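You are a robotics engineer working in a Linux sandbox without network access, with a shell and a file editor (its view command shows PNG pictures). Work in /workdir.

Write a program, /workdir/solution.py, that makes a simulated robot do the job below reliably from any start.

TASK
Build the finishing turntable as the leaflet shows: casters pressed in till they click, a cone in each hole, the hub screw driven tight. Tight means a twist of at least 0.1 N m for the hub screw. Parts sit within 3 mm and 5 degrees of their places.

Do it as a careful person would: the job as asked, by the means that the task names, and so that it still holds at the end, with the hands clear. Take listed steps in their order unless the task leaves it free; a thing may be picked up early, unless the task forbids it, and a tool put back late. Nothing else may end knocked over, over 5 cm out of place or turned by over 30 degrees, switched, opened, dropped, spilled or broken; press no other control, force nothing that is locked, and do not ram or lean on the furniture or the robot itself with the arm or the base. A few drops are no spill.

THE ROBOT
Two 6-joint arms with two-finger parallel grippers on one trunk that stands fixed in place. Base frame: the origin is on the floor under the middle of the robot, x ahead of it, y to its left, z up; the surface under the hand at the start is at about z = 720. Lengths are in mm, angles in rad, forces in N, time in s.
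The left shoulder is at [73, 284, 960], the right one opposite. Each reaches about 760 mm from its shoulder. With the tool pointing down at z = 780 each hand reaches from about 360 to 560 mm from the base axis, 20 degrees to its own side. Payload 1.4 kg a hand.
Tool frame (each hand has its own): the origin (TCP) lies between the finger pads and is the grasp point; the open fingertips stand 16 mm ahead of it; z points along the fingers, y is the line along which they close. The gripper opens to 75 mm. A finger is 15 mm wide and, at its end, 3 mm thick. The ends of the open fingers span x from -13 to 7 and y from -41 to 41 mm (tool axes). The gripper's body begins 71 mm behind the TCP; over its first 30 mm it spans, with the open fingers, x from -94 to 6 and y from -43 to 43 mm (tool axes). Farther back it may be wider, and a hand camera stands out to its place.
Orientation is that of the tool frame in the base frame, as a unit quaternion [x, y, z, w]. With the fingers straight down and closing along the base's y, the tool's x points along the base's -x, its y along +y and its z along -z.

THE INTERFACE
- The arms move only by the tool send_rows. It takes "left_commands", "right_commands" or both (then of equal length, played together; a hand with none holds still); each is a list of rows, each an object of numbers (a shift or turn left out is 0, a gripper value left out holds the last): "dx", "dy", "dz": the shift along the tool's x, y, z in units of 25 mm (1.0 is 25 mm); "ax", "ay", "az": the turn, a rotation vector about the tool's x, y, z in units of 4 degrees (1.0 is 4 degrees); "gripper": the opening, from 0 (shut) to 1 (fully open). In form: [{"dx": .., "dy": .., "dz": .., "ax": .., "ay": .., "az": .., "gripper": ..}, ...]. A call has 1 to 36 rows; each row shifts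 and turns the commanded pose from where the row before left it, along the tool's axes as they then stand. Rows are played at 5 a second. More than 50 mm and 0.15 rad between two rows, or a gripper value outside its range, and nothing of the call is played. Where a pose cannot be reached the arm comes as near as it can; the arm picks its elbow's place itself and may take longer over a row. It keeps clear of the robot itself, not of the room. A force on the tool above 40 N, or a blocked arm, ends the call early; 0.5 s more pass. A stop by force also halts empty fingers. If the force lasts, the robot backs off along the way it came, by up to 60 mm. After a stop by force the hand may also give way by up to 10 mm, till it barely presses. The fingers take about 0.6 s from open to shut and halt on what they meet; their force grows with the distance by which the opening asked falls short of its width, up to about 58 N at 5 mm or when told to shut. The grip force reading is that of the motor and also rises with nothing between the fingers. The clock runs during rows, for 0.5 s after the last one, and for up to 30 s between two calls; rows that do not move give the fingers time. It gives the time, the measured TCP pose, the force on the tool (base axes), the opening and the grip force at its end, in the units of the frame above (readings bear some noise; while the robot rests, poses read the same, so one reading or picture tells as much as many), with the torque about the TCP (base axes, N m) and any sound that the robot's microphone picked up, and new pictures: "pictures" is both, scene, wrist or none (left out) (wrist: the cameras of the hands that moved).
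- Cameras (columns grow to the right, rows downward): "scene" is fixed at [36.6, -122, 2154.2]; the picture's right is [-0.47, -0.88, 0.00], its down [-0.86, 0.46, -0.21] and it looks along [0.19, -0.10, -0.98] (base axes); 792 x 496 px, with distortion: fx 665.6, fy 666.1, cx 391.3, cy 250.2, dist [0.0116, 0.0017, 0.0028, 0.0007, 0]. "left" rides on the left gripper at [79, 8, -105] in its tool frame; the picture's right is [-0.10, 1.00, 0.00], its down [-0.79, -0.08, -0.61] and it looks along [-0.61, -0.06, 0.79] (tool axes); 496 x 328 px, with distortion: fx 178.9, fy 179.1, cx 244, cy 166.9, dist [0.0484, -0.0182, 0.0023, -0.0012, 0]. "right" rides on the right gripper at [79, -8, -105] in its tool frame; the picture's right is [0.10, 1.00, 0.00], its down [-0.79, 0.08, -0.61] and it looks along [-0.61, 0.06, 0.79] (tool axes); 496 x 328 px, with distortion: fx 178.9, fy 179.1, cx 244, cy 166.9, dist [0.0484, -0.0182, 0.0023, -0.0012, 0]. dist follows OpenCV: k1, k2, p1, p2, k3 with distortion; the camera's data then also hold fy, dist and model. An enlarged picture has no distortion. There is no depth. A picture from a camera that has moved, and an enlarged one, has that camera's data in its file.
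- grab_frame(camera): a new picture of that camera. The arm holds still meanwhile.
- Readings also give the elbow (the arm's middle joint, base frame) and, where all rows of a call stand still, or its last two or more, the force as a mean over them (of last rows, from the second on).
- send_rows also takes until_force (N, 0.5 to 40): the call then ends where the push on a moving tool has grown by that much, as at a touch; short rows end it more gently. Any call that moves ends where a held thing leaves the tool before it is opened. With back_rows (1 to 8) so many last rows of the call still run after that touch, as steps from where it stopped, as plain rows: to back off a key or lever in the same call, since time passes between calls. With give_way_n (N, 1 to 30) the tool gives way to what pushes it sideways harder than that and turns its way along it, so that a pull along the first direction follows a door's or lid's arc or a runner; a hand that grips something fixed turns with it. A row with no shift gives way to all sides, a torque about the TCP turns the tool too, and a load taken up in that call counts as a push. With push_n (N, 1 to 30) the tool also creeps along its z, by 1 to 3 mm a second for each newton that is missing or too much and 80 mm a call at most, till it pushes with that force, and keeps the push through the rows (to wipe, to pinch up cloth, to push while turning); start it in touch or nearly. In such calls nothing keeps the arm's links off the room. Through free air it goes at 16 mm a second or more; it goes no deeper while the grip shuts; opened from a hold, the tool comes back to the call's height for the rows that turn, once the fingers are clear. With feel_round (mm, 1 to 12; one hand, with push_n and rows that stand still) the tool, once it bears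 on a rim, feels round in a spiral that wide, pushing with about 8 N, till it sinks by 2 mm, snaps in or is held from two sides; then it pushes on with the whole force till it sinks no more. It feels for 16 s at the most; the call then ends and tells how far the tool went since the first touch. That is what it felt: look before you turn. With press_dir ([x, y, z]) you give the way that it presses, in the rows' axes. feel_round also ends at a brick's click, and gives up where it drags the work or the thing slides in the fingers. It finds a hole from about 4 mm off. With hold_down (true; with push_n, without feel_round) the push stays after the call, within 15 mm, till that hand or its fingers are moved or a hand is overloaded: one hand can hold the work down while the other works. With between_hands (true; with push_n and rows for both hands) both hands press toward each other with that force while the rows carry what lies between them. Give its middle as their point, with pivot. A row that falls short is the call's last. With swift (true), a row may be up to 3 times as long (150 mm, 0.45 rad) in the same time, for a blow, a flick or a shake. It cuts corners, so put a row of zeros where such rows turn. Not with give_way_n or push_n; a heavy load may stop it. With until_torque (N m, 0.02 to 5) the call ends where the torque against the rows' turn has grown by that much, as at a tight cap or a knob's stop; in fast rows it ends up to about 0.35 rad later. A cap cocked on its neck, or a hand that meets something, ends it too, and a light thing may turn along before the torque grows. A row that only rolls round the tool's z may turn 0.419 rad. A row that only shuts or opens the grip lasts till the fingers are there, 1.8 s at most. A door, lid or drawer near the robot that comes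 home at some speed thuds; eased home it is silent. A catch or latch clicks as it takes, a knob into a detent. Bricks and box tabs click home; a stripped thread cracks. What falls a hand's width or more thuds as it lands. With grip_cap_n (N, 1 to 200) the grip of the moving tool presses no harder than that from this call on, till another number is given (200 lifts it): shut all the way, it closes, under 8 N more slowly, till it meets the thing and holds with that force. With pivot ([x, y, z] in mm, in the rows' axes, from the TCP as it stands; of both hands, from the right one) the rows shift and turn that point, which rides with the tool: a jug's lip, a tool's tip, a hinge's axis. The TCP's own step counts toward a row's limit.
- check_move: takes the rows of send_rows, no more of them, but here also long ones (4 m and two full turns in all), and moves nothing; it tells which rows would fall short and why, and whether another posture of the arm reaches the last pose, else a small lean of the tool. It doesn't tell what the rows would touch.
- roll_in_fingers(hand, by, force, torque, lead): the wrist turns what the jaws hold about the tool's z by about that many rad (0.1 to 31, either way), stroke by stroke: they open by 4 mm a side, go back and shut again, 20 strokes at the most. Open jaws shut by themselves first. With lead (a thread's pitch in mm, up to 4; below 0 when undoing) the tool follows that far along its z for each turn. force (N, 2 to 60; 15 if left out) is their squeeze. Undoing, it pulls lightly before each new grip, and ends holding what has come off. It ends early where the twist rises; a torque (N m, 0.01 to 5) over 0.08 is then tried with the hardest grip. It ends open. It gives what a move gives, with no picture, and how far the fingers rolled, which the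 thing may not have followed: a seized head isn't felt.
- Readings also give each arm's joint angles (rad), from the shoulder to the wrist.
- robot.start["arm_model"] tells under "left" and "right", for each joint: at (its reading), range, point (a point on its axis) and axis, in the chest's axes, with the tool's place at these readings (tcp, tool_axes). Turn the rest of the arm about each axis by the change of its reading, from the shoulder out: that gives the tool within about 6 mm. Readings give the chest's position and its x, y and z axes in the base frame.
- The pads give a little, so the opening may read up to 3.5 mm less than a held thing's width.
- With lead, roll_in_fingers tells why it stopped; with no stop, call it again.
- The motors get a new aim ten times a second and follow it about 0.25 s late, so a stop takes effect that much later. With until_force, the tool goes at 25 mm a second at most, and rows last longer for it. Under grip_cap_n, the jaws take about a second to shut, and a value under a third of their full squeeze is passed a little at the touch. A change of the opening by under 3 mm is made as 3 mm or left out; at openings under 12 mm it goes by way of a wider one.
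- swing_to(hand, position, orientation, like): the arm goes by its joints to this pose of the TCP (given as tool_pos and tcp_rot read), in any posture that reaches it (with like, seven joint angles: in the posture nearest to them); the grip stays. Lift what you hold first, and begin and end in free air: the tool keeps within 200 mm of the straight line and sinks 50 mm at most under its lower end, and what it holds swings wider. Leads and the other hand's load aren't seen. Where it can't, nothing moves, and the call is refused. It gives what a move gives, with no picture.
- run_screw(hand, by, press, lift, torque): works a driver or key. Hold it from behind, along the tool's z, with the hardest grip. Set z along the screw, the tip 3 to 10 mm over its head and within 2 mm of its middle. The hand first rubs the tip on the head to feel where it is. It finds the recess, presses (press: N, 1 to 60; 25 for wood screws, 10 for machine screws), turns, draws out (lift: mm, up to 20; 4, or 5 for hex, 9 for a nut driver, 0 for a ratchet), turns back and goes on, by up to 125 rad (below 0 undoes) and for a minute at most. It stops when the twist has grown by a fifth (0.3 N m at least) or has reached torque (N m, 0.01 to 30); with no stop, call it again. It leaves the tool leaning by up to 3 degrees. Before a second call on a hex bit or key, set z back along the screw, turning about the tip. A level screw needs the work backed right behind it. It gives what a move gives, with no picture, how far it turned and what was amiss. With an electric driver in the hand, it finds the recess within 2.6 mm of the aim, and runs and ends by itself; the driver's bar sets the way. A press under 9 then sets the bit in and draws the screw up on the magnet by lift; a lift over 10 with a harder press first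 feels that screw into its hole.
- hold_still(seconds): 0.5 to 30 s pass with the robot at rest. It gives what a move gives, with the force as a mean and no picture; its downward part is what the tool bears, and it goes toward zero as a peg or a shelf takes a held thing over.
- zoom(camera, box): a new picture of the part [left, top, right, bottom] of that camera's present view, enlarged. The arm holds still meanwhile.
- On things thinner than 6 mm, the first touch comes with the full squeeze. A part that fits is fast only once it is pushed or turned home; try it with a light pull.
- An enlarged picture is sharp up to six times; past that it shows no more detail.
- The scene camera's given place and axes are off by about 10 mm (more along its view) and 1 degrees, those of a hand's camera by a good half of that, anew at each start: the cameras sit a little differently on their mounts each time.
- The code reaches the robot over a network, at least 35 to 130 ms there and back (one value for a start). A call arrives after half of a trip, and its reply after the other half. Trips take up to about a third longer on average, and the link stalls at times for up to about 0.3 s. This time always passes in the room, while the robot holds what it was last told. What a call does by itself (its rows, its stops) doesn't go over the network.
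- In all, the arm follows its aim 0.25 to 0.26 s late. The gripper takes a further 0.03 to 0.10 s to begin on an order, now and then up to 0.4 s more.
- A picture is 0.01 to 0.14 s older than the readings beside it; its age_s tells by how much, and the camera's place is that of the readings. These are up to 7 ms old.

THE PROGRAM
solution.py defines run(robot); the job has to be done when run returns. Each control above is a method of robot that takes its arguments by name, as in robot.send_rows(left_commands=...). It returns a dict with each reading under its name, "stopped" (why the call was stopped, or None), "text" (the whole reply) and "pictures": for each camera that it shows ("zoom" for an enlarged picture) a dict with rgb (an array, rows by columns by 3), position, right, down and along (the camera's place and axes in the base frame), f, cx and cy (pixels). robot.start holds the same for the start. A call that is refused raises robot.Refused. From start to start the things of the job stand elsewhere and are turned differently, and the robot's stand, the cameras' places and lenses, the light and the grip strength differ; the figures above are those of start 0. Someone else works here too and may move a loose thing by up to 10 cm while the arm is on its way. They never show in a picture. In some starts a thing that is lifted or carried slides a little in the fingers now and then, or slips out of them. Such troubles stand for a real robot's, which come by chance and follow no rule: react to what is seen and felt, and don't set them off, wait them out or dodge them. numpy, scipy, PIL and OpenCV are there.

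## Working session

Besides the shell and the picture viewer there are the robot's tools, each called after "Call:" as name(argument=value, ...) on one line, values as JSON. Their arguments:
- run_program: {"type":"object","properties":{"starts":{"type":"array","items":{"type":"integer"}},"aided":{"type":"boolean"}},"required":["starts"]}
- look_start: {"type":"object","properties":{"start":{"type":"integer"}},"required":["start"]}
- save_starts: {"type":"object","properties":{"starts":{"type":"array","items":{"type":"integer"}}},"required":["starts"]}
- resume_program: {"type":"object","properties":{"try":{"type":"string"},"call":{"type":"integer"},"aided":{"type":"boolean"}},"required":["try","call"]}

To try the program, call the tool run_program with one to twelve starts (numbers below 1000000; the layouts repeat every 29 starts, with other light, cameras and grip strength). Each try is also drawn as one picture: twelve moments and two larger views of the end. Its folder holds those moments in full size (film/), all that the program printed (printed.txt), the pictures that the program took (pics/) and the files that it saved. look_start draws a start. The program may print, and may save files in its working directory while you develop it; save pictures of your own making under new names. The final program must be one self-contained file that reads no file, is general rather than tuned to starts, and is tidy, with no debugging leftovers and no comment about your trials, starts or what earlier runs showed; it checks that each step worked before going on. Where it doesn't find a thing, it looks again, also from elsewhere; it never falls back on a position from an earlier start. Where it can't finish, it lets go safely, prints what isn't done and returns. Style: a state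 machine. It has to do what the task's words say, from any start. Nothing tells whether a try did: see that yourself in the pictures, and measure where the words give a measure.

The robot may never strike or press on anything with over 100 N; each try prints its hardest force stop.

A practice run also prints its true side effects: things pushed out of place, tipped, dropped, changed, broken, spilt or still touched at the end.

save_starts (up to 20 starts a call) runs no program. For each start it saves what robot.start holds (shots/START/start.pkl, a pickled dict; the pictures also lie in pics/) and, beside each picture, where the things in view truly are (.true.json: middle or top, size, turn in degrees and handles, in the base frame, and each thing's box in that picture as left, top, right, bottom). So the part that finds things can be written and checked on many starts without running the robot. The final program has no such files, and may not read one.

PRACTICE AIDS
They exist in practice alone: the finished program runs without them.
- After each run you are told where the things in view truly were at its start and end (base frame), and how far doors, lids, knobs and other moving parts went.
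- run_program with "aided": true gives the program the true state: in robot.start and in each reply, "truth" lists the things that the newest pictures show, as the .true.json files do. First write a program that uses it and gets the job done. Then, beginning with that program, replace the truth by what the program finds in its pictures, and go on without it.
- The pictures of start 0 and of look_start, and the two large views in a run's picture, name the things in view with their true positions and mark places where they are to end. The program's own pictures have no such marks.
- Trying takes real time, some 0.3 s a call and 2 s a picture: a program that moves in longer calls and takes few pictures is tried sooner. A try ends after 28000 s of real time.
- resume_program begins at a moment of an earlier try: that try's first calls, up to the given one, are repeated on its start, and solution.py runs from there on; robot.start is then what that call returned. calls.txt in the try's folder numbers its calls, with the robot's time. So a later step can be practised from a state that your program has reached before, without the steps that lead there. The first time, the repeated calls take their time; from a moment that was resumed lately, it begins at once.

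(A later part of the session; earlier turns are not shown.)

```bash
cd /workdir; cat src/i_parts.py src/j_pilot.py src/k_hand.py src/l_cell.py
```

```text
# ---------------------------------------------------------------- finding the small parts

class Evidence:
    """What one view says for and against a part at each pixel, given the fixtures."""

    ODD = WOOD + 1

    def __init__(self, view, scene):
        self.view = view
        plates = [thing for thing in scene.fixtures.values() if isinstance(thing.shape, Plate)]
        maps = view.colours([thing.hulls()[:1] for thing in plates])
        self.floor = np.full(view.rgb.shape[:2], TABLE, np.float32)
        for z in np.r_[np.arange(TABLE + 3, 800, 3), np.arange(800, min(view.eye[2] - 20, scene.ground.max()), 10)]:
            self.floor[FINE.seen_from(view, scene.ground, z) >= z] = z
        plain = np.maximum(maps[..., BARE], maps[..., WOOD] * (1 - maps[..., STEEL]) * (1 - maps[..., YELLOW]))
        self.votes = np.dstack([2 * maps - 1, 0.3 - 0.4 * plain])
        self.free = view.clear.copy()
        self.free[:2], self.free[-2:], self.free[:, :2], self.free[:, -2:] = 0, 0, 0, 0
        for thing in scene.fixtures.values():
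            self.explain(thing.hulls()[1:] if thing in plates else thing.hulls(), 2.0)
        for thing in scene.fitted:
            self.explain(thing.hulls())

    def explain(self, hulls, margin=1.0):
        """Pixels within these outlines no longer speak for or against another part."""
        for hull in hulls:
            scale = self.view.scale(hull.mean(0))
            if scale < 50:
                self.free[cv2.dilate(self.view.paint(self.view.blank(), [hull]), disc(margin * scale)) > 0] = 0

    def sees(self, point, slack=0.0):
        uv = self.view.project(point)
        return bool(self.view.scale(point) < 50 and (uv > -slack).all() and (uv < self.view.size + slack).all())

    def worth(self, point):
        """How well this view shows a point."""
        column, row = np.clip(self.view.project(point), 0, self.view.size - 1).astype(int)
        shown = self.sees(point, -15 * self.view.scale(point)) and self.view.clear[row, column] and self.floor[row, column] < point[2] + 5
        return self.view.scale(point) * unit(self.view.eye - point)[2] * (1.0 if shown else 0.3)

    def weigh(self, solid, poses):
        """The area (mm2) that speaks for each of many poses less that against it, and the area that tells."""
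        view = self.view
        eyes = carry(inverse(poses), view.eye[None])[:, 0]
        back = unit(eyes - solid.middle)
        facing = back @ solid.normals.T
        local = carry(inverse(view.pose) @ poses, solid.points)
        uv = local[..., :2] * (view.focal / np.maximum(local[..., 2:], 1)) + view.centre
        column, row = np.moveaxis(np.clip(uv + 0.5, 0, view.size - 1).astype(int), -1, 0)
        height = poses[:, 2, :3] @ solid.points.T + poses[:, 2, 3:]
        weight = np.maximum(facing, 0) * solid.areas_seen(eyes) * self.free[row, column] * (height > self.floor[row, column] - 2)
        votes = self.votes[row, column, solid.colours]
        if solid.metal:
            mirrored = 2 * facing * (poses[:, 2, :3] @ solid.normals.T) - (poses[:, 2, :3] * back).sum(1)[:, None]
            dim, odd = (mirrored < 0.2) & (solid.colours != DARK), self.votes[row, column, self.ODD]
            votes = np.where(dim, np.maximum(odd, 0.5 * votes) / 0.4, np.maximum(votes, 2 * odd - 0.9))
            weight = weight * np.where(dim, 0.4, 1)
        return (weight * votes).sum(-1), weight.sum(-1)

    def seeds(self, colour):
        """Points on the ground under unexplained patches of a colour."""
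        patches = ((self.votes[..., colour] > -0.2) & (self.free > 0)).astype(np.uint8)
        patches = cv2.morphologyEx(patches, cv2.MORPH_CLOSE, disc(1))
        count, labels, stats, middles = cv2.connectedComponentsWithStats(patches)
        for label in range(1, count):
            pixels = np.argwhere(labels == label)[:, ::-1] if stats[label, 4] >= 6 else None
            if pixels is None:
                continue
            points = self.view.at_height(pixels, self.floor[labels == label][:, None] + 12)
            area = len(pixels) / self.view.scale(points.mean(0)) ** 2
            if 20 < area < 3500:
                cells = np.unique(np.rint((points - points.mean(0))[:, :2] / 30), axis=0, return_inverse=True)[1].ravel()
                for cell in np.nonzero(np.bincount(cells) > len(points) * min(150 / area, 0.3))[0]:
                    yield points[cells == cell].mean(0)

    def halo(self, thing):
        """The share of a part's surroundings that has the part's colour too."""
        scale = self.view.scale(thing.middle)
        inside = self.view.paint(self.view.blank(), thing.hulls())
        around = (cv2.dilate(inside, disc(6 * scale)) > cv2.dilate(inside, disc(2.5 * scale))) & (self.free > 0)
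        return (self.votes[..., thing.shape.colour][around] > 0).sum(), around.sum()


class Guess(Thing):
    """A part's likeliest pose near a point. Its gain is the area that speaks for it, edges included,
    and its agreement that area's share of the whole."""

    RESTING, PROPPED = spread_matrix((0.3, 0.3, 15), (3, 3, 1)), spread_matrix(12, 3)

    def __init__(self, solid, seed, scene, evidence):
        evidence = sorted((e for e in evidence if e.sees(seed, 10)), key=lambda e: -e.worth(seed))
        self.shape, self.scene, self.evidence, self.gain, self.agreement = solid, scene, evidence[:4], 0.0, 0.0
        level = np.ptp(scene.ground_at(seed + np.r_[ring(solid.extent / 2, 0, 12), ring(0.8 * solid.extent, 0, 20)])) < 2
        tilts = solid.rests if level else sorted({*solid.rests, *range(20, 180, 28)})
        turns = np.concatenate([grid([0] if tilt % 180 == 0 else range(0, 360, 30), [tilt]) for tilt in tilts])
        holes = scene.holes()
        starts = [np.array([*hole, 0, 0]) for hole in holes[length(holes - seed[:2]) < 25]]
        spots = np.array([self.centred(seed, *turned) for turned in turns] + starts)
        gains = self.rate(scene.dropped(solid, spots))[0]
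        if gains.max() > 0:
            order = [k for k in np.argsort(-gains) if (gains[spots[:, 3] == spots[k, 3]] > gains[k]).sum() < 3]
            chosen = {*order[:6], *np.nonzero(spots[:, 3] % 180 == 0)[0]}
            self.gain, self.pose, self.edge_gain = max((self.polish(spots[k], level) for k in chosen), key=lambda trial: trial[0])
            self.review()

    def centred(self, seed, heading, tilt):
        """The spot at which a part so turned has its bulk on the seed's line of sight."""
        pose = self.scene.dropped(self.shape, np.array([[*seed[:2], heading, tilt]]))[0]
        bulk, middle = carry(pose, np.r_[self.shape.bulk, self.shape.middle])
        sight = np.mean([(e.view.eye - seed) / (e.view.eye - seed)[2] for e in self.evidence], axis=0)
        return np.r_[(seed + sight * (bulk[2] - seed[2]) + middle - bulk)[:2], heading, tilt]

    def rate(self, poses):
        gain, area, total = np.zeros(len(poses)), np.zeros(len(poses)), 1e-9
        for evidence in self.evidence:
            weight = min(evidence.view.scale(place(poses[0])), 3.0)
            more, seen = evidence.weigh(self.shape, poses)
            gain, area, total = gain + weight * more, area + weight * seen, total + weight
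        resting = abs(tilt_of(poses)[:, None] - self.shape.rests).min(1) < 2
        return (gain - np.where(resting, 0, 0.06) * area) / total, area / total

    def polish(self, spot, level):
        """Improve a spot by colour and then by edges; gives the gain, the pose and the edges' part of the gain."""
        moves = np.r_[np.zeros((1, 4)), np.diag([1, 1, 4, 0 if level else 3]), np.diag([-1, -1, -4, 0 if level else -3])]
        for size in (4, 4, 4, 2, 2, 2, 1, 1, 1):
            gains = self.rate(self.scene.dropped(self.shape, spot + size * moves))[0]
            spot = spot + size * moves[gains.argmax()]
        prior = self.RESTING if spot[3] in self.shape.rests else self.PROPPED
        fit = fit_pose(self.shape, self.scene.dropped(self.shape, spot[None])[0], [e.view for e in self.evidence[:2]], prior,
                       (2.5, 1.5, 1.0))
        edge_gain = 5 * fit.count * (fit.support - 0.35)
        return self.rate(fit.pose[None])[0][0] + edge_gain, fit.pose, edge_gain

    def review(self):
        (gain,), (area,) = self.rate(self.pose[None])
        alike, around = np.sum([evidence.halo(self) for evidence in self.evidence] + [(0, 1)], 0)
        self.gain = gain + min(self.edge_gain, max(gain, 0)) - area * 1.5 * max(alike / around - 0.1, 0)
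        self.agreement = self.gain / (area + 0.015 * self.shape.areas.sum())


def find_parts(scene, evidence, wanted, near=None, radius=np.inf):
    """The parts that best explain the views, at most so many of each kind as wanted."""
    guesses, found = [], []
    for colour in {solid.colour for solid in wanted}:
        seeds = []
        for seed in (seed for e in evidence for seed in e.seeds(colour)):
            if (near is None or length((seed - near)[:2]) < radius) and not scene.crowded[COARSE.index(seed)] \
                    and all(length((seed - other)[:2]) > 9 for other in seeds):
                seeds.append(seed)
        guesses += [Guess(solid, seed, scene, evidence) for seed in seeds for solid in wanted if solid.colour == colour]
    while True:
        guesses = [guess for guess in guesses
                   if guess.agreement > 0.15 and wanted[guess.shape] > sum(part.shape is guess.shape for part in found)]
        if not guesses:
            return found
        best = max(guesses, key=lambda guess: guess.gain * guess.agreement)
        found.append(best)
        for one in best.evidence:
            one.explain(best.hulls())
        guesses = [guess for guess in guesses if best.distance(guess.middle[None])[0] > 3]
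        for guess in guesses:
            if length(guess.middle - best.middle) < 80:
                guess.review()
# ---------------------------------------------------------------- finding ways for an arm

class Pilot(Arm):
    """An arm that keeps clear of what the scene holds."""

    def __init__(self, robot, hand, calibration, scene):
        super().__init__(robot, hand, calibration)
        self.scene = scene
        self.parked = joints_for(self.side, hand_pose([300, 370 * self.side, 1060], 0, 20))

    def forearm(self, q):
        points = joint_frames(self.side, q)[0]
        return points[..., 3:4, :] + (points[..., 2:3, :] - points[..., 3:4, :]) * np.linspace(0, 1, 6)[:, None]

    def note_place(self):
        """Enter this arm in the scene, for the other one to keep clear of."""
        hand = np.array([[-12, 0, -15, 50], [-44, 0, -80, 85], [-44, 0, -170, 50], [80, 0, -115, 35]], float)
        spheres = [np.c_[carry(self.pose, hand[:, :3]), hand[:, 3]], np.c_[self.forearm(self.q), np.full(6, 50)]]
        self.scene.arms[self.hand] = Thing(Balls(np.concatenate(spheres)), np.eye(4))

    def gaps(self, q, opening, skip=(), held=None):
        """How far each piece of the hand, the forearm and a held thing is from anything else, at joint angles (n x 6)."""
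        spheres, skip = FINGERS.spheres(opening), [*skip, self.scene.arms.get(self.hand)]
        spheres[:, 3] += 0.04 * (FINGERS.TIP - spheres[:, 2])
        if held:
            spheres = np.r_[spheres, np.c_[carry(held.pose, held.shape.spheres[:, :3]), held.shape.spheres[:, 3]]]
        hand = self.scene.distance(carry(self.tool(q), spheres[:, :3]), skip) - spheres[:, 3]
        return np.c_[hand, self.scene.distance(self.forearm(q), skip) - 45]

    def clearance(self, q, opening, held=None):
        return self.gaps(q, opening, held=held).min(-1)

    def reaches(self, T, room=0.06):
        """Joint angles for poses, and which of them are truly within reach."""
        q = self.joints(T)
        return q, (joint_room(q) > room) & (length(place(self.tool(q)) - place(T)) < 1.0)

    def between(self, a, b):
        step = step_between(forward(self.side, a), forward(self.side, b))
        span = max(length(step[3:]) / 42, length(step[:3]) / 0.125, abs(b - a).max() / 0.125)
        return a + eased(span)[:, None] * (b - a)

    def escape(self, q, height):
        """A path from joint angles to a pose that much higher, drawn in where the arm is too short."""
        T = self.tool(q)
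        inward = unit((shoulder(self.side) - place(T)) * [1, 1, 0])
        for draw in (0.0, 0.3, 0.7, 1.2):
            for rise in (1.0, 0.7):
                path, fine = self.reaches(straight(T, shift(*height * (draw * inward + [0, 0, rise])) @ T), 0.0)
                if fine.all():
                    return path
        return np.array([q])

    def route(self, goal, opening):
        """The lowest way to the goal's joint angles that keeps clear, and by how much it does."""
        ends = np.array([self.q, goal])
        tight = self.clearance(ends, opening, held=self.held)
        heights, best = place(self.tool(ends))[:, 2], None
        for level in [0, *range(810, 1200, 45)]:
            up, down = (self.escape(q, level - z) if level > z + 10 else np.array([q]) for q, z in zip(ends, heights))
            path = np.concatenate([up[len(up) < 2:], self.between(up[-1], down[-1]), down[-2::-1], [goal]])
            dense = np.concatenate([path, (path[1:] + path[:-1]) / 2])
            gone = length(place(self.tool(dense))[:, None] - place(self.tool(ends)))
            needed = np.minimum((np.minimum(tight, 30) - 3 + 0.25 * np.maximum(gone - 25, 0)).min(1), 28)
            spare = (self.clearance(dense, opening, held=self.held) - needed).min()
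            if best is None or spare > best[1]:
                best = path, spare
            if spare >= 0:
                break
        return best

    def travel(self, goal, opening=None):
        """Go round all obstacles to the goal's joint angles."""
        path, spare = self.route(goal, max(self.opening, opening or 0))
        if spare < -15:
            raise Trouble(f"the {self.hand} arm has no clear way")
        self.follow(path, opening)
        self.note_place()

    def park(self):
        if abs(self.q - self.parked).max() > 0.1:
            self.travel(self.parked)

    def viewpoint(self, target, distance, slant=25.0, unlike=(), margin=25.0, skip=()):
        """Joint angles and cost of the best pose to see a point from about that far and at that slant from
        the vertical, if possible from another direction than the views that it should be unlike."""
        bearing = np.degrees(np.arctan2(*(target - shoulder(self.side))[1::-1]))
        yaw, pitch, stretch = grid(bearing + np.arange(-100, 101, 20), np.arange(-25, 66, 10), [1, 1.3, 1.7, 2.3]).T
        T = hand_pose(np.zeros(3), yaw, pitch)
        camera = place(inverse(self.calibration.tool_in_camera(self.hand)))
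        sight = T[:, :3, :3] @ [-0.26, 0, 0.966]
        T = placed(T, target - sight * distance * stretch[:, None] - T[:, :3, :3] @ camera)
        q, fine = self.reaches(T)
        cost = abs(np.degrees(np.arccos(np.minimum(-sight[:, 2], 1))) - slant) / 15 + 2.5 * np.log(stretch) + 0.4 * abs(q - self.q).max(1)
        for view in unlike:
            cost += np.maximum(40 - np.degrees(np.arccos(np.clip(sight @ unit(target - view.eye), -1, 1))), 0) / 7
        for k in [k for k in np.argsort(cost) if fine[k]][:60]:
            line = target - sight[k] * np.arange(35, distance * stretch[k] - 20, 12)[:, None]
            if self.scene.distance(line, [*skip, self.scene.arms.get(self.hand)]).min() > 8 \
                    and self.clearance(q[k:k + 1], self.opening, held=self.held)[0] > margin:
                return q[k], cost[k]
        return None, np.inf

    def look(self, target, radius):
        """An enlarged picture in which what the hand holds is masked."""
        view = super().look(target, radius)
        if self.held:
            view.paint(view.clear, self.held.shape.hulls(view.tool @ self.held.pose), 0)
        return view
# ---------------------------------------------------------------- taking and placing parts

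def heading_of(T):
    return np.degrees(np.arctan2(T[..., 1, 2], T[..., 0, 2]))


def levelled(T):
    """The same turned part's pose, spun about its own axis so that its y is level."""
    return leaning(place(T), heading_of(T), tilt_of(T))


def spun(poses, angles):
    return (poses[..., None, :, :] @ turn(2, np.radians(angles))).reshape(-1, 4, 4)


def ways_round(pose):
    """Poses that look the same as a part's pose, and whose y is about level."""
    if tilt_of(pose) % 180 < 12 or tilt_of(pose) > 168:
        return spun(levelled(pose), np.arange(0, 360, 15))
    return spun(levelled(pose), np.add.outer([0, 180], [-24, -12, 0, 12, 24]).ravel())


class Transfer:
    """A way for an arm to move a part: the tool's poses at which it takes it and sets it down,
    the part's pose in the fingers, their opening before they shut, and the cost of it all."""

    def __init__(self, arm, cost, grasp, taking, setting, opening):
        self.arm, self.cost, self.grasp, self.taking, self.setting, self.opening = arm, cost, grasp, taking, setting, opening


class Hand(Pilot):
    """An arm that takes parts and sets them in."""

    PADS = np.array([[-1, 11, 0], [-1, 12.8, 1], [-3.5, 13, 2], [1.8, 13, 2]])
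    RELEASE = 9.0

    def grasps(self, shape):
        """A part's possible poses in the fingers, and the cost of the place on the pads (x, z, cost) that each uses."""
        pad, height, lean = grid(range(len(self.PADS)), shape.grips, np.arange(-180, 180, 5)).T
        x, z, cost = self.PADS[pad.astype(int)].T
        return shift(x, 0, z) @ inverse(hand_pose(np.zeros(3), 0, lean)) @ shift(z=-height), cost

    def ease(self, T, opening, skip=(), lift=30.0):
        """The cost of working at tool poses: infinite out of reach, and high close to anything."""
        cost = np.full(len(T), np.inf)
        some = np.nonzero((T[:, 2, 2] < -0.45) & (abs(T[:, 2, 1]) < 0.5))[0]
        some = some[joint_room(joints_for(self.side, T[some])) > -0.08]
        q, fine = self.reaches(T[some], 0.05)
        fine &= self.reaches(raised(T[some], lift), 0.03)[1]
        if fine.any():
            q, some = q[fine], some[fine]
            gaps = self.gaps(q, opening, skip)
            slant = np.degrees(np.arccos(np.minimum(-T[some, 2, 2], 1)))
            cost[some] = (0.004 * (np.maximum(6 - gaps, 0) ** 2).sum(1) + 12 * np.maximum(0.8 - gaps.min(1), 0)
                          + (slant / 25) ** 2 * np.where(T[some, 2, 0] < 0, 1.3, 1) + 25 * T[some, 2, 1] ** 2
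                          + 12 * np.maximum(0.3 - joint_room(q), 0) + 0.3 * q[:, 5] ** 2 + 2 * (q[:, 4] - np.pi / 2) ** 2)
        return cost

    def best_poses(self, poses, grasps, opening, skip, lift=30.0):
        """For each grasp the best tool pose with the part at one of the poses, and its cost."""
        T = poses @ inverse(grasps)[:, None]
        cost = self.ease(T.reshape(-1, 4, 4), opening, skip, lift).reshape(T.shape[:2])
        return T[np.arange(len(T)), cost.argmin(1)], cost.min(1)

    def takings(self, part):
        """The grasps by which this hand can take a part: costs, grasps, tool poses and openings."""
        grasps, cost = self.grasps(part.shape)
        poses, found = ways_round(part.pose), []
        if part.shape is SLEEVE:
            poses = np.r_[poses, ways_round(part.pose @ shift(z=SLEEVE.height) @ turn(1, np.pi))]
        for spare, narrow in ((14, 0.0), (7, 2.0)):
            T, more = self.best_poses(poses, grasps, part.shape.width + spare, [part])
            found.append((cost + more + narrow, grasps, T, np.full(len(T), part.shape.width + spare)))
        columns = [np.concatenate(column) for column in zip(*found)]
        return [column[columns[0] < 45] for column in columns]

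    def transfer(self, part, takings, goals, lift=30.0):
        """The best way to bring a part to one of the goal poses, or None."""
        cost, grasps, T, openings = takings
        if not len(cost):
            return None
        setting, more = self.best_poses(goals, grasps, part.shape.width + self.RELEASE, [part], lift)
        k = (cost + more).argmin()
        return Transfer(self, cost[k] + more[k], grasps[k], T[k], setting[k], openings[k]) if more[k] < 45 else None

    def inspect(self, slack=1.0):
        """Measure where the held part sits in the fingers; it may have slid by about the slack (mm)."""
        held = self.held
        view = Arm.look(self, carry(self.pose, held.middle[None])[0], 0.65 * held.shape.extent + 14)
        prior = spread_matrix((1, 2 * slack, 10), (1.5 * slack, 0.7, slack), view.tool[:3, :3])
        fit = fit_pose(held.shape, view.tool @ held.pose, [view], prior, (2.5 * slack, 1.5, 1.0, 0.6))
        held.pose = inverse(view.tool) @ fit.pose
        return fit.support

    def close_on(self, part, T):
        """From just above a part, go down to the tool pose, shut the fingers and lift it."""
        grasp = inverse(T) @ part.pose
        self.move(raised(T, 3), 15)
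        for _ in range(2):
            self.settle(T, (0, 0, 12), 1.0, 4)
            view = self.look(part.middle, 0.65 * part.shape.extent + 14)
            part.pose = fit_pose(part.shape, part.pose, [view], spread_matrix((1, 1, 8), (2, 2, 1)), (2.5, 1.5, 1.0, 0.6)).pose
            seen = placed(T, place(T) + part.middle - carry(T @ grasp, part.shape.middle)[0])
            T, miss = seen, (place(seen) - place(self.pose)) @ T[:3, :3]
            if length(miss * [1, 0.6, 1]) < 1.8:
                break
        self.rest(3, 0)
        if abs(self.opening + 1.5 - part.shape.width) > 3:
            raise Trouble(f"the fingers shut to {self.opening} mm on the {part.shape.name}")
        pose = inverse(self.pose) @ part.pose
        grip = carry(pose, np.array([[0, 0, part.shape.grips[0]]]))[0]
        axis = unit(pose[:3, 2] * [1, 0, 1])
        squared = nudged(np.eye(4), np.r_[np.cross(pose[:3, 2], axis), 0, 0, 0])
        self.held = Thing(part.shape, shift(*grip * [1, 0, 1]) @ squared @ shift(*-grip) @ pose)

    def upright_at(self, seat):
        """The tool pose, turned as little as can be, at which the held part has the seat's place and axis."""
        part = self.pose @ self.held.pose
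        return placed(nudged(part, np.r_[np.cross(part[:3, 2], seat[:3, 2]), 0, 0, 0]), place(seat)) @ inverse(self.held.pose)

    @property
    def foot(self):
        return place(self.pose @ self.held.pose)

    def let_go(self):
        """Open a little without stirring the part, and rise from it; gives the part as it was left."""
        self.relax()
        part = Thing(self.held.shape, self.pose @ self.held.pose)
        self.rest(3, part.shape.width + self.RELEASE)
        self.held = None
        return part
# ---------------------------------------------------------------- the robot at its table

class Cell:
    """Both arms and all that they know of the table."""

    STATIONS = ((300, 380, -3), (420, 300, 8), (500, 380, 20), (500, 130, 20), (390, 80, 13), (300, 150, -2))
    STATION_HEIGHT, TILES = 1005, ((28, 0, 244, 143), (244, 0, 460, 143))
    HOLED = (BASE, PLATTER, CASTER_TRAY, CONE_TRAY)

    def __init__(self, robot):
        start = robot.start
        self.robot, self.scene = robot, Scene()
        self.calibration = Calibration({hand: inverse(read_pose(start, hand)) @ picture_pose(start["pictures"][hand])
                                        for hand in SIDES})
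        self.arms = {hand: Hand(robot, hand, self.calibration, self.scene) for hand in SIDES}
        self.survey = []

    def other(self, arm):
        return self.arms["left" if arm.hand == "right" else "right"]

    def sweep(self, height=0.0):
        """Pictures of the whole table from high above it."""
        views = []
        for arm in self.arms.values():
            self.other(arm).park()
            for x, y, pitch in self.STATIONS:
                pose = hand_pose([x, y * arm.side, self.STATION_HEIGHT + height], 0, pitch)
                arm.follow(arm.between(arm.q, joints_for(arm.side, pose)), arm.FULL_OPENING)
                views += [arm.picture(tile) for tile in self.TILES]
            arm.park()
        return views

    def view_of(self, arm, target, distance, radius, opening=None, **wishes):
        """A picture of a point from a well-chosen place, or None if the arm has none."""
        q = arm.viewpoint(target, distance, **wishes)[0]
        if q is None:
            return None
        arm.travel(q, opening)
        return arm.look(target, radius)

    def calibrate(self, views):
        """Learn the arms' errors from the plates that these views show, and place those plates in the scene."""
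        calibration = self.calibration
        self.survey += views
        for view in views:
            calibration.locate(view)
            holes = find_holes(view, TABLE + 18)
            for plate in self.HOLED:
                fit = find_plate(plate, view, holes, TABLE)
                if fit:
                    calibration.add(view, plate, fit)
        calibration.solve()
        for view in self.survey:
            calibration.locate(view)
        for plate, spot in calibration.latest.items():
            self.scene.set_fixture(plate, calibration.spots[spot])

    def place_fixtures(self):
        """Find the trays and the driver in the survey, and map what else stands about."""
        scene = self.scene
        for tray in (CASTER_TRAY, CONE_TRAY, HUB_TRAY):
            if tray not in self.calibration.latest:
                scene.fixtures.pop(tray, None)
                pose = find_board(tray, self.survey, scene.covered(scene.fixtures.values(), 4))
                if pose is not None:
                    scene.set_fixture(tray, pose)
        for shape, pose in zip((BLOCK, DRIVER), find_driver(self.survey) or ()):
            scene.set_fixture(shape, pose)
        scene.map_clutter(self.survey)

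    def study_base(self):
        """Look at the base with both hands from several sides, which ties the arms to each other."""
        target = carry(self.scene.fixtures[BASE].pose, BASE.hole(0)[None] * [0, 0, 1])[0]
        for arm in self.arms.values():
            views = []
            for slant, opening in ((30, 42), (30, 20), (45, 68), (10, 75)):
                view = self.view_of(arm, target, 320, 125, opening, slant=slant, unlike=views, margin=60)
                views += [view] if view else []
            arm.park()
            self.calibration.find_fingers(arm.hand, views)
            self.calibrate(views)
```

```bash
cd /workdir; cat devtools.py data.py show.py mont.py t8.py dev/rec.py build.py edit.py; ls runs/019_start0/pics
```

```text
import pickle, cv2, numpy as np, glob
from mont import mont
np.set_printoptions(precision=2,suppress=True,linewidth=200)
def source(): return '\n\n'.join(open(f).read() for f in sorted(glob.glob('/workdir/src/*.py')))
def load(run):
    out=[]
    with open(f'/workdir/runs/{run}/log.pkl','rb') as f:
        while True:
            try: n,k,r=pickle.load(f)
            except Exception: break
            if n!='start' and isinstance(r,dict):
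                for p in r.get('pictures',{}).values(): p['rgb']=cv2.imdecode(p['rgb'],1)
            out.append((n,k,r))
    return out
def kept(run,View):
    out=[]
    with open(f'/workdir/runs/{run}/views.pkl','rb') as f:
        while True:
            try: t=pickle.load(f)
            except Exception: break
            p=dict(t[1],rgb=cv2.imdecode(t[1]['rgb'],1)); v=View(p,*t[2:6]); v.pose,v.tool=t[6:8]; v.tag=t[0]; v.more=t[8]; out.append(v)
    return out
def replay(run,ns):
    "yields call index, hand, order, q, previous q, reply, kwargs while the command is known"
    g=lambda n: ns[n]; R=g('Rotation'); cmd={}; prev={}
    for i,(n,k,r) in enumerate(load(run)):
        if isinstance(r,str) or n=='start': continue
        hs=[]
        if n=='swing_to': h=k['hand']; cmd[h]=g('forward')(g('SIDES')[h],np.delete(k['like'],2)); hs=[h]
        if n=='run_screw': cmd.pop(k['hand'],None)
        if n=='send_rows':
            for h in g('SIDES'):
                if h+'_commands' in k and h in cmd:
                    if r['stopped'] or 'push_n' in k: del cmd[h]; continue
                    for row in k[h+'_commands']:
                        cmd[h]=cmd[h]@g('nudged')(np.eye(4),np.r_[np.radians([row.get(a,0)*4 for a in('ax','ay','az')]),[row.get(a,0)*25 for a in('dx','dy','dz')]])
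                    hs.append(h)
        for h in hs:
            s=g('SIDES')[h]; q=g('joints_for')(s,g('read_pose')(r,h)); yield i,h,g('joints_for')(s,cmd[h]),q,prev.get(h,q),r,k; prev[h]=q
from devtools import *
exec(source())
import pickle as _pk,time as _time,os,sys,time
exec(open('/workdir/exp/common.py').read())
class Fake: pass
def start_of(run):
    with open(f'/workdir/runs/{run}/log.pkl','rb') as f: return pickle.load(f)[2]
def blank_cell(run):
    r=Fake(); r.start=start_of(run); return Cell(r)
def load_cell(run,name='cell.pkl'):
    c=blank_cell(run); cal=c.calibration; sc=c.scene
    cal.values,cal.fingers,_,fx,lo,fi,sc.crowded,sc.clutter,sc.wall=pickle.load(open(f'/workdir/runs/{run}/{name}','rb'))
    for n,T in fx: sc.set_fixture(SHAPES[n],T)
    sc.loose=[Thing(SHAPES[n],T) for n,T in lo]; sc.fitted=[Thing(SHAPES[n],T) for n,T in fi]
    return c
RUNS=['013_start11']+sorted(os.path.basename(r) for r in glob.glob('/workdir/runs/014*'))
TRUTH=pickle.load(open('/workdir/truths.pkl','rb'))
def draw(v,things,k=1,col=(255,255,0)):
    im=cv2.resize(np.ascontiguousarray(v.rgb[...,::-1]),None,fx=k,fy=k)
    for t in things:
        if v.scale(t.middle)<50:
            for u in t.shape.edges(v,t.pose).seen(v,t.pose)[1]:
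                if abs(u).max()<3000: cv2.circle(im,tuple(np.rint((u+.5)*k-.5).astype(int)),1,col,-1)
    return im
import sys
from devtools import *
exec(source())
run=sys.argv[1]; tags=sys.argv[2].split(','); cols=int(sys.argv[3]) if len(sys.argv)>3 else 4
ims=[]
for v in kept(run,View):
    if v.tag in tags or (tags==['-'] and v.tag!='survey'):
        im=np.ascontiguousarray(v.rgb[...,::-1]); cv2.putText(im,v.tag,(4,14),0,.5,(0,255,255)); ims.append(im)
if len(sys.argv)>4: ims=eval('ims['+sys.argv[4]+']')
mont('view/a.png',ims,cols,(420,274))
import sys, cv2, numpy as np
def mont(out, files, cols=2, size=None, label=True):
    ims=[]
    for f in files:
        im=cv2.imread(f) if isinstance(f,str) else f.copy()
        if size is None: size=(im.shape[1],im.shape[0])
        s=min(size[0]/im.shape[1],size[1]/im.shape[0])
        im=cv2.resize(im,None,fx=s,fy=s,interpolation=cv2.INTER_AREA if s<1 else cv2.INTER_CUBIC)
        c=np.zeros((size[1],size[0],3),np.uint8); c[:min(im.shape[0],size[1]),:min(im.shape[1],size[0])]=im[:size[1],:size[0]]
        if label and isinstance(f,str): cv2.putText(c,f.split('/')[-1][:-4],(4,14),0,0.45,(0,255,255),1)
        ims.append(c)
    while len(ims)%cols: ims.append(np.zeros_like(ims[0]))
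    cv2.imwrite(out,np.vstack([np.hstack(ims[i:i+cols]) for i in range(0,len(ims),cols)]))
if __name__=='__main__':
    out=sys.argv[1]; cols=int(sys.argv[2]); w=int(sys.argv[3]); files=sys.argv[4:]
    im=cv2.imread(files[0]); mont(out,files,cols,(w,int(w*im.shape[0]/im.shape[1])))
from data import *
def truth_things(c,run):
    n=int(run.split('start')[1])%29; tr=TRUTH[n]; cal=c.calibration; t={t['name']:t for t in tr}
    P=place(c.scene.fixtures[PLATTER].pose); B=c.scene.fixtures[BASE].pose
    if n==22: F=shift(P[0]-t['turntable platter']['centre'][0],P[1]-t['turntable platter']['centre'][1])
    else: F=truth_frame(c,tr)
    out=[]
    for t in tr:
        if t['name'] in NAMES:
            s=NAMES[t['name']]; p=carry(F,np.array([t['centre']]))[0]; th=Thing(s,leaning(p,0,t['tilt'])@shift(z=-s.height/2)); th.t=t; out.append(th)
    return out
def crop(v,things,P,r=45,size=200):
    k=size/(2*r*v.scale(P)); im=draw(v,things,k); u=v.project(P)*k
    return cv2.getRectSubPix(im,(size,size),(float(u[0]),float(u[1])))
if __name__=='__main__':
  ims=[]; N=0; A={}
  for run in RUNS:
    c=load_cell(run); sc=c.scene; V=[v for v in kept(run,View) if v.tag=='close']; TT=truth_things(c,run)
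    for v in V: c.calibration.locate(v)
    for v in V:
        P=v.more['at']; th=min((t for t in TT if t.shape.name==v.more['name']),key=lambda t:length(t.middle-P)); u=v.project(th.middle); m=22*v.scale(th.middle)
        if length(th.middle-P)>25 or (u<m).any() or (u>v.size-m).any(): continue
        t0=time.time(); parts=find_parts(sc,[Evidence(v,sc)],KIT,th.middle,35); dt=time.time()-t0; N+=1
        p=min(parts,key=lambda p:length(p.middle-th.middle),default=None)
        bad=p is None or p.shape is not th.shape or length(p.middle-th.middle)>10 or abs(tilt_of(p.pose)-th.t['tilt'])>10
        if p and not bad: A.setdefault(p.shape.name,[]).append(p.agreement)
        if bad: print(run,th.shape.name,th.t['tilt'],'->',p and f'{p.shape.name} t{tilt_of(p.pose):.0f} {(p.middle-th.middle).round()} a={p.agreement:.2f}',len(parts),f'{dt:.1f}s'); ims.append(crop(v,parts,th.middle,35,160))
  print(N,{k:np.percentile(a,[0,10,50]) for k,a in A.items()})
  mont('view/a.png',ims[:40],8,(160,160))
# ---- development harness
import pickle as _pk, sys as _sys, time as _time, traceback as _tb
np.set_printoptions(precision=2, suppress=True, linewidth=200)
class Recorder:
    def __init__(s, robot):
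        s._r = robot; s.Refused = robot.Refused; s.start = robot.start; s.n = 0; s.t = 0.0; s.truth = robot.start.get('truth')
        s._f = open('log.pkl', 'wb'); _pk.dump(('start', {}, robot.start), s._f)
    def __getattr__(s, name):
        fn = getattr(s._r, name)
        def call(**k):
            try: r = fn(**k)
            except s.Refused as e:
                _pk.dump((name, k, str(e)), s._f); s._f.flush(); print('REFUSED', name, e); raise
            s.n += 1; s.t = r.get('time_s', s.t); s.last = r
            if 'truth' in r and r['truth']: s.truth = r['truth']
            d = dict(r)
            if 'pictures' in d: d['pictures'] = {c: dict(p, rgb=cv2.imencode('.png', p['rgb'])[1]) for c, p in r['pictures'].items()}
            _pk.dump((name, k, d), s._f); s._f.flush()
            return r
        return call
def extra(reply):
    keys=('time_s','left_','right_','chest','truth')
    return ' | '.join(l for l in reply['text'].split('\n') if not l.startswith(keys))
def keep(tag, view, **more):
    with open('views.pkl','ab') as f:
        _pk.dump((tag, dict(rgb=cv2.imencode('.png', view.rgb)[1], f=view.focal, cx=view.centre[0], cy=view.centre[1]), view.hand, view.q, view.play, view.opening, view.pose, view.tool, more), f)
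def run(robot):
    _sys.stdout=open('out.txt','w',buffering=1)
    robot=Recorder(robot)
    try: go(robot)
    except Exception: _tb.print_exc(file=_sys.stdout)
import sys,glob
from devtools import source
s=source()
if len(sys.argv)>1: s+='\n\n'+open('dev/rec.py').read()+''.join('\n\n'+open(f).read() for f in sys.argv[1:])
open('solution.py','w').write(s); compile(s,'solution.py','exec'); print(len(s.split('\n')),'lines')
def sub(p,*pairs):
    p='/workdir/src/'+p if '/' not in p else p; s=open(p).read()
    for a,b in pairs:
        assert a in s,(p,a)
        s=s.replace(a,b)
    open(p,'w').write(s)
def between(p,a,b,new):
    p='/workdir/src/'+p if '/' not in p else p; s=open(p).read(); i=s.index(a); j=s.index(b,i+1) if b else len(s)
    open(p,'w').write(s[:i]+new+s[j:])
555_zoom.json
555_zoom.png
558_zoom.json
558_zoom.png
560_zoom.json
560_zoom.png
562_zoom.json
562_zoom.png
564_zoom.json
564_zoom.png
566_zoom.json
566_zoom.png
570_zoom.json
570_zoom.png
573_zoom.json
573_zoom.png
576_zoom.json
576_zoom.png
578_zoom.json
578_zoom.png
579_zoom.json
579_zoom.png
591_zoom.json
591_zoom.png
596_zoom.json
596_zoom.png
598_zoom.json
598_zoom.png
```

```bash
cd /workdir; python mont.py view/a.png 4 400 runs/019_start0/pics/*.png
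```

```text
(no output)
```

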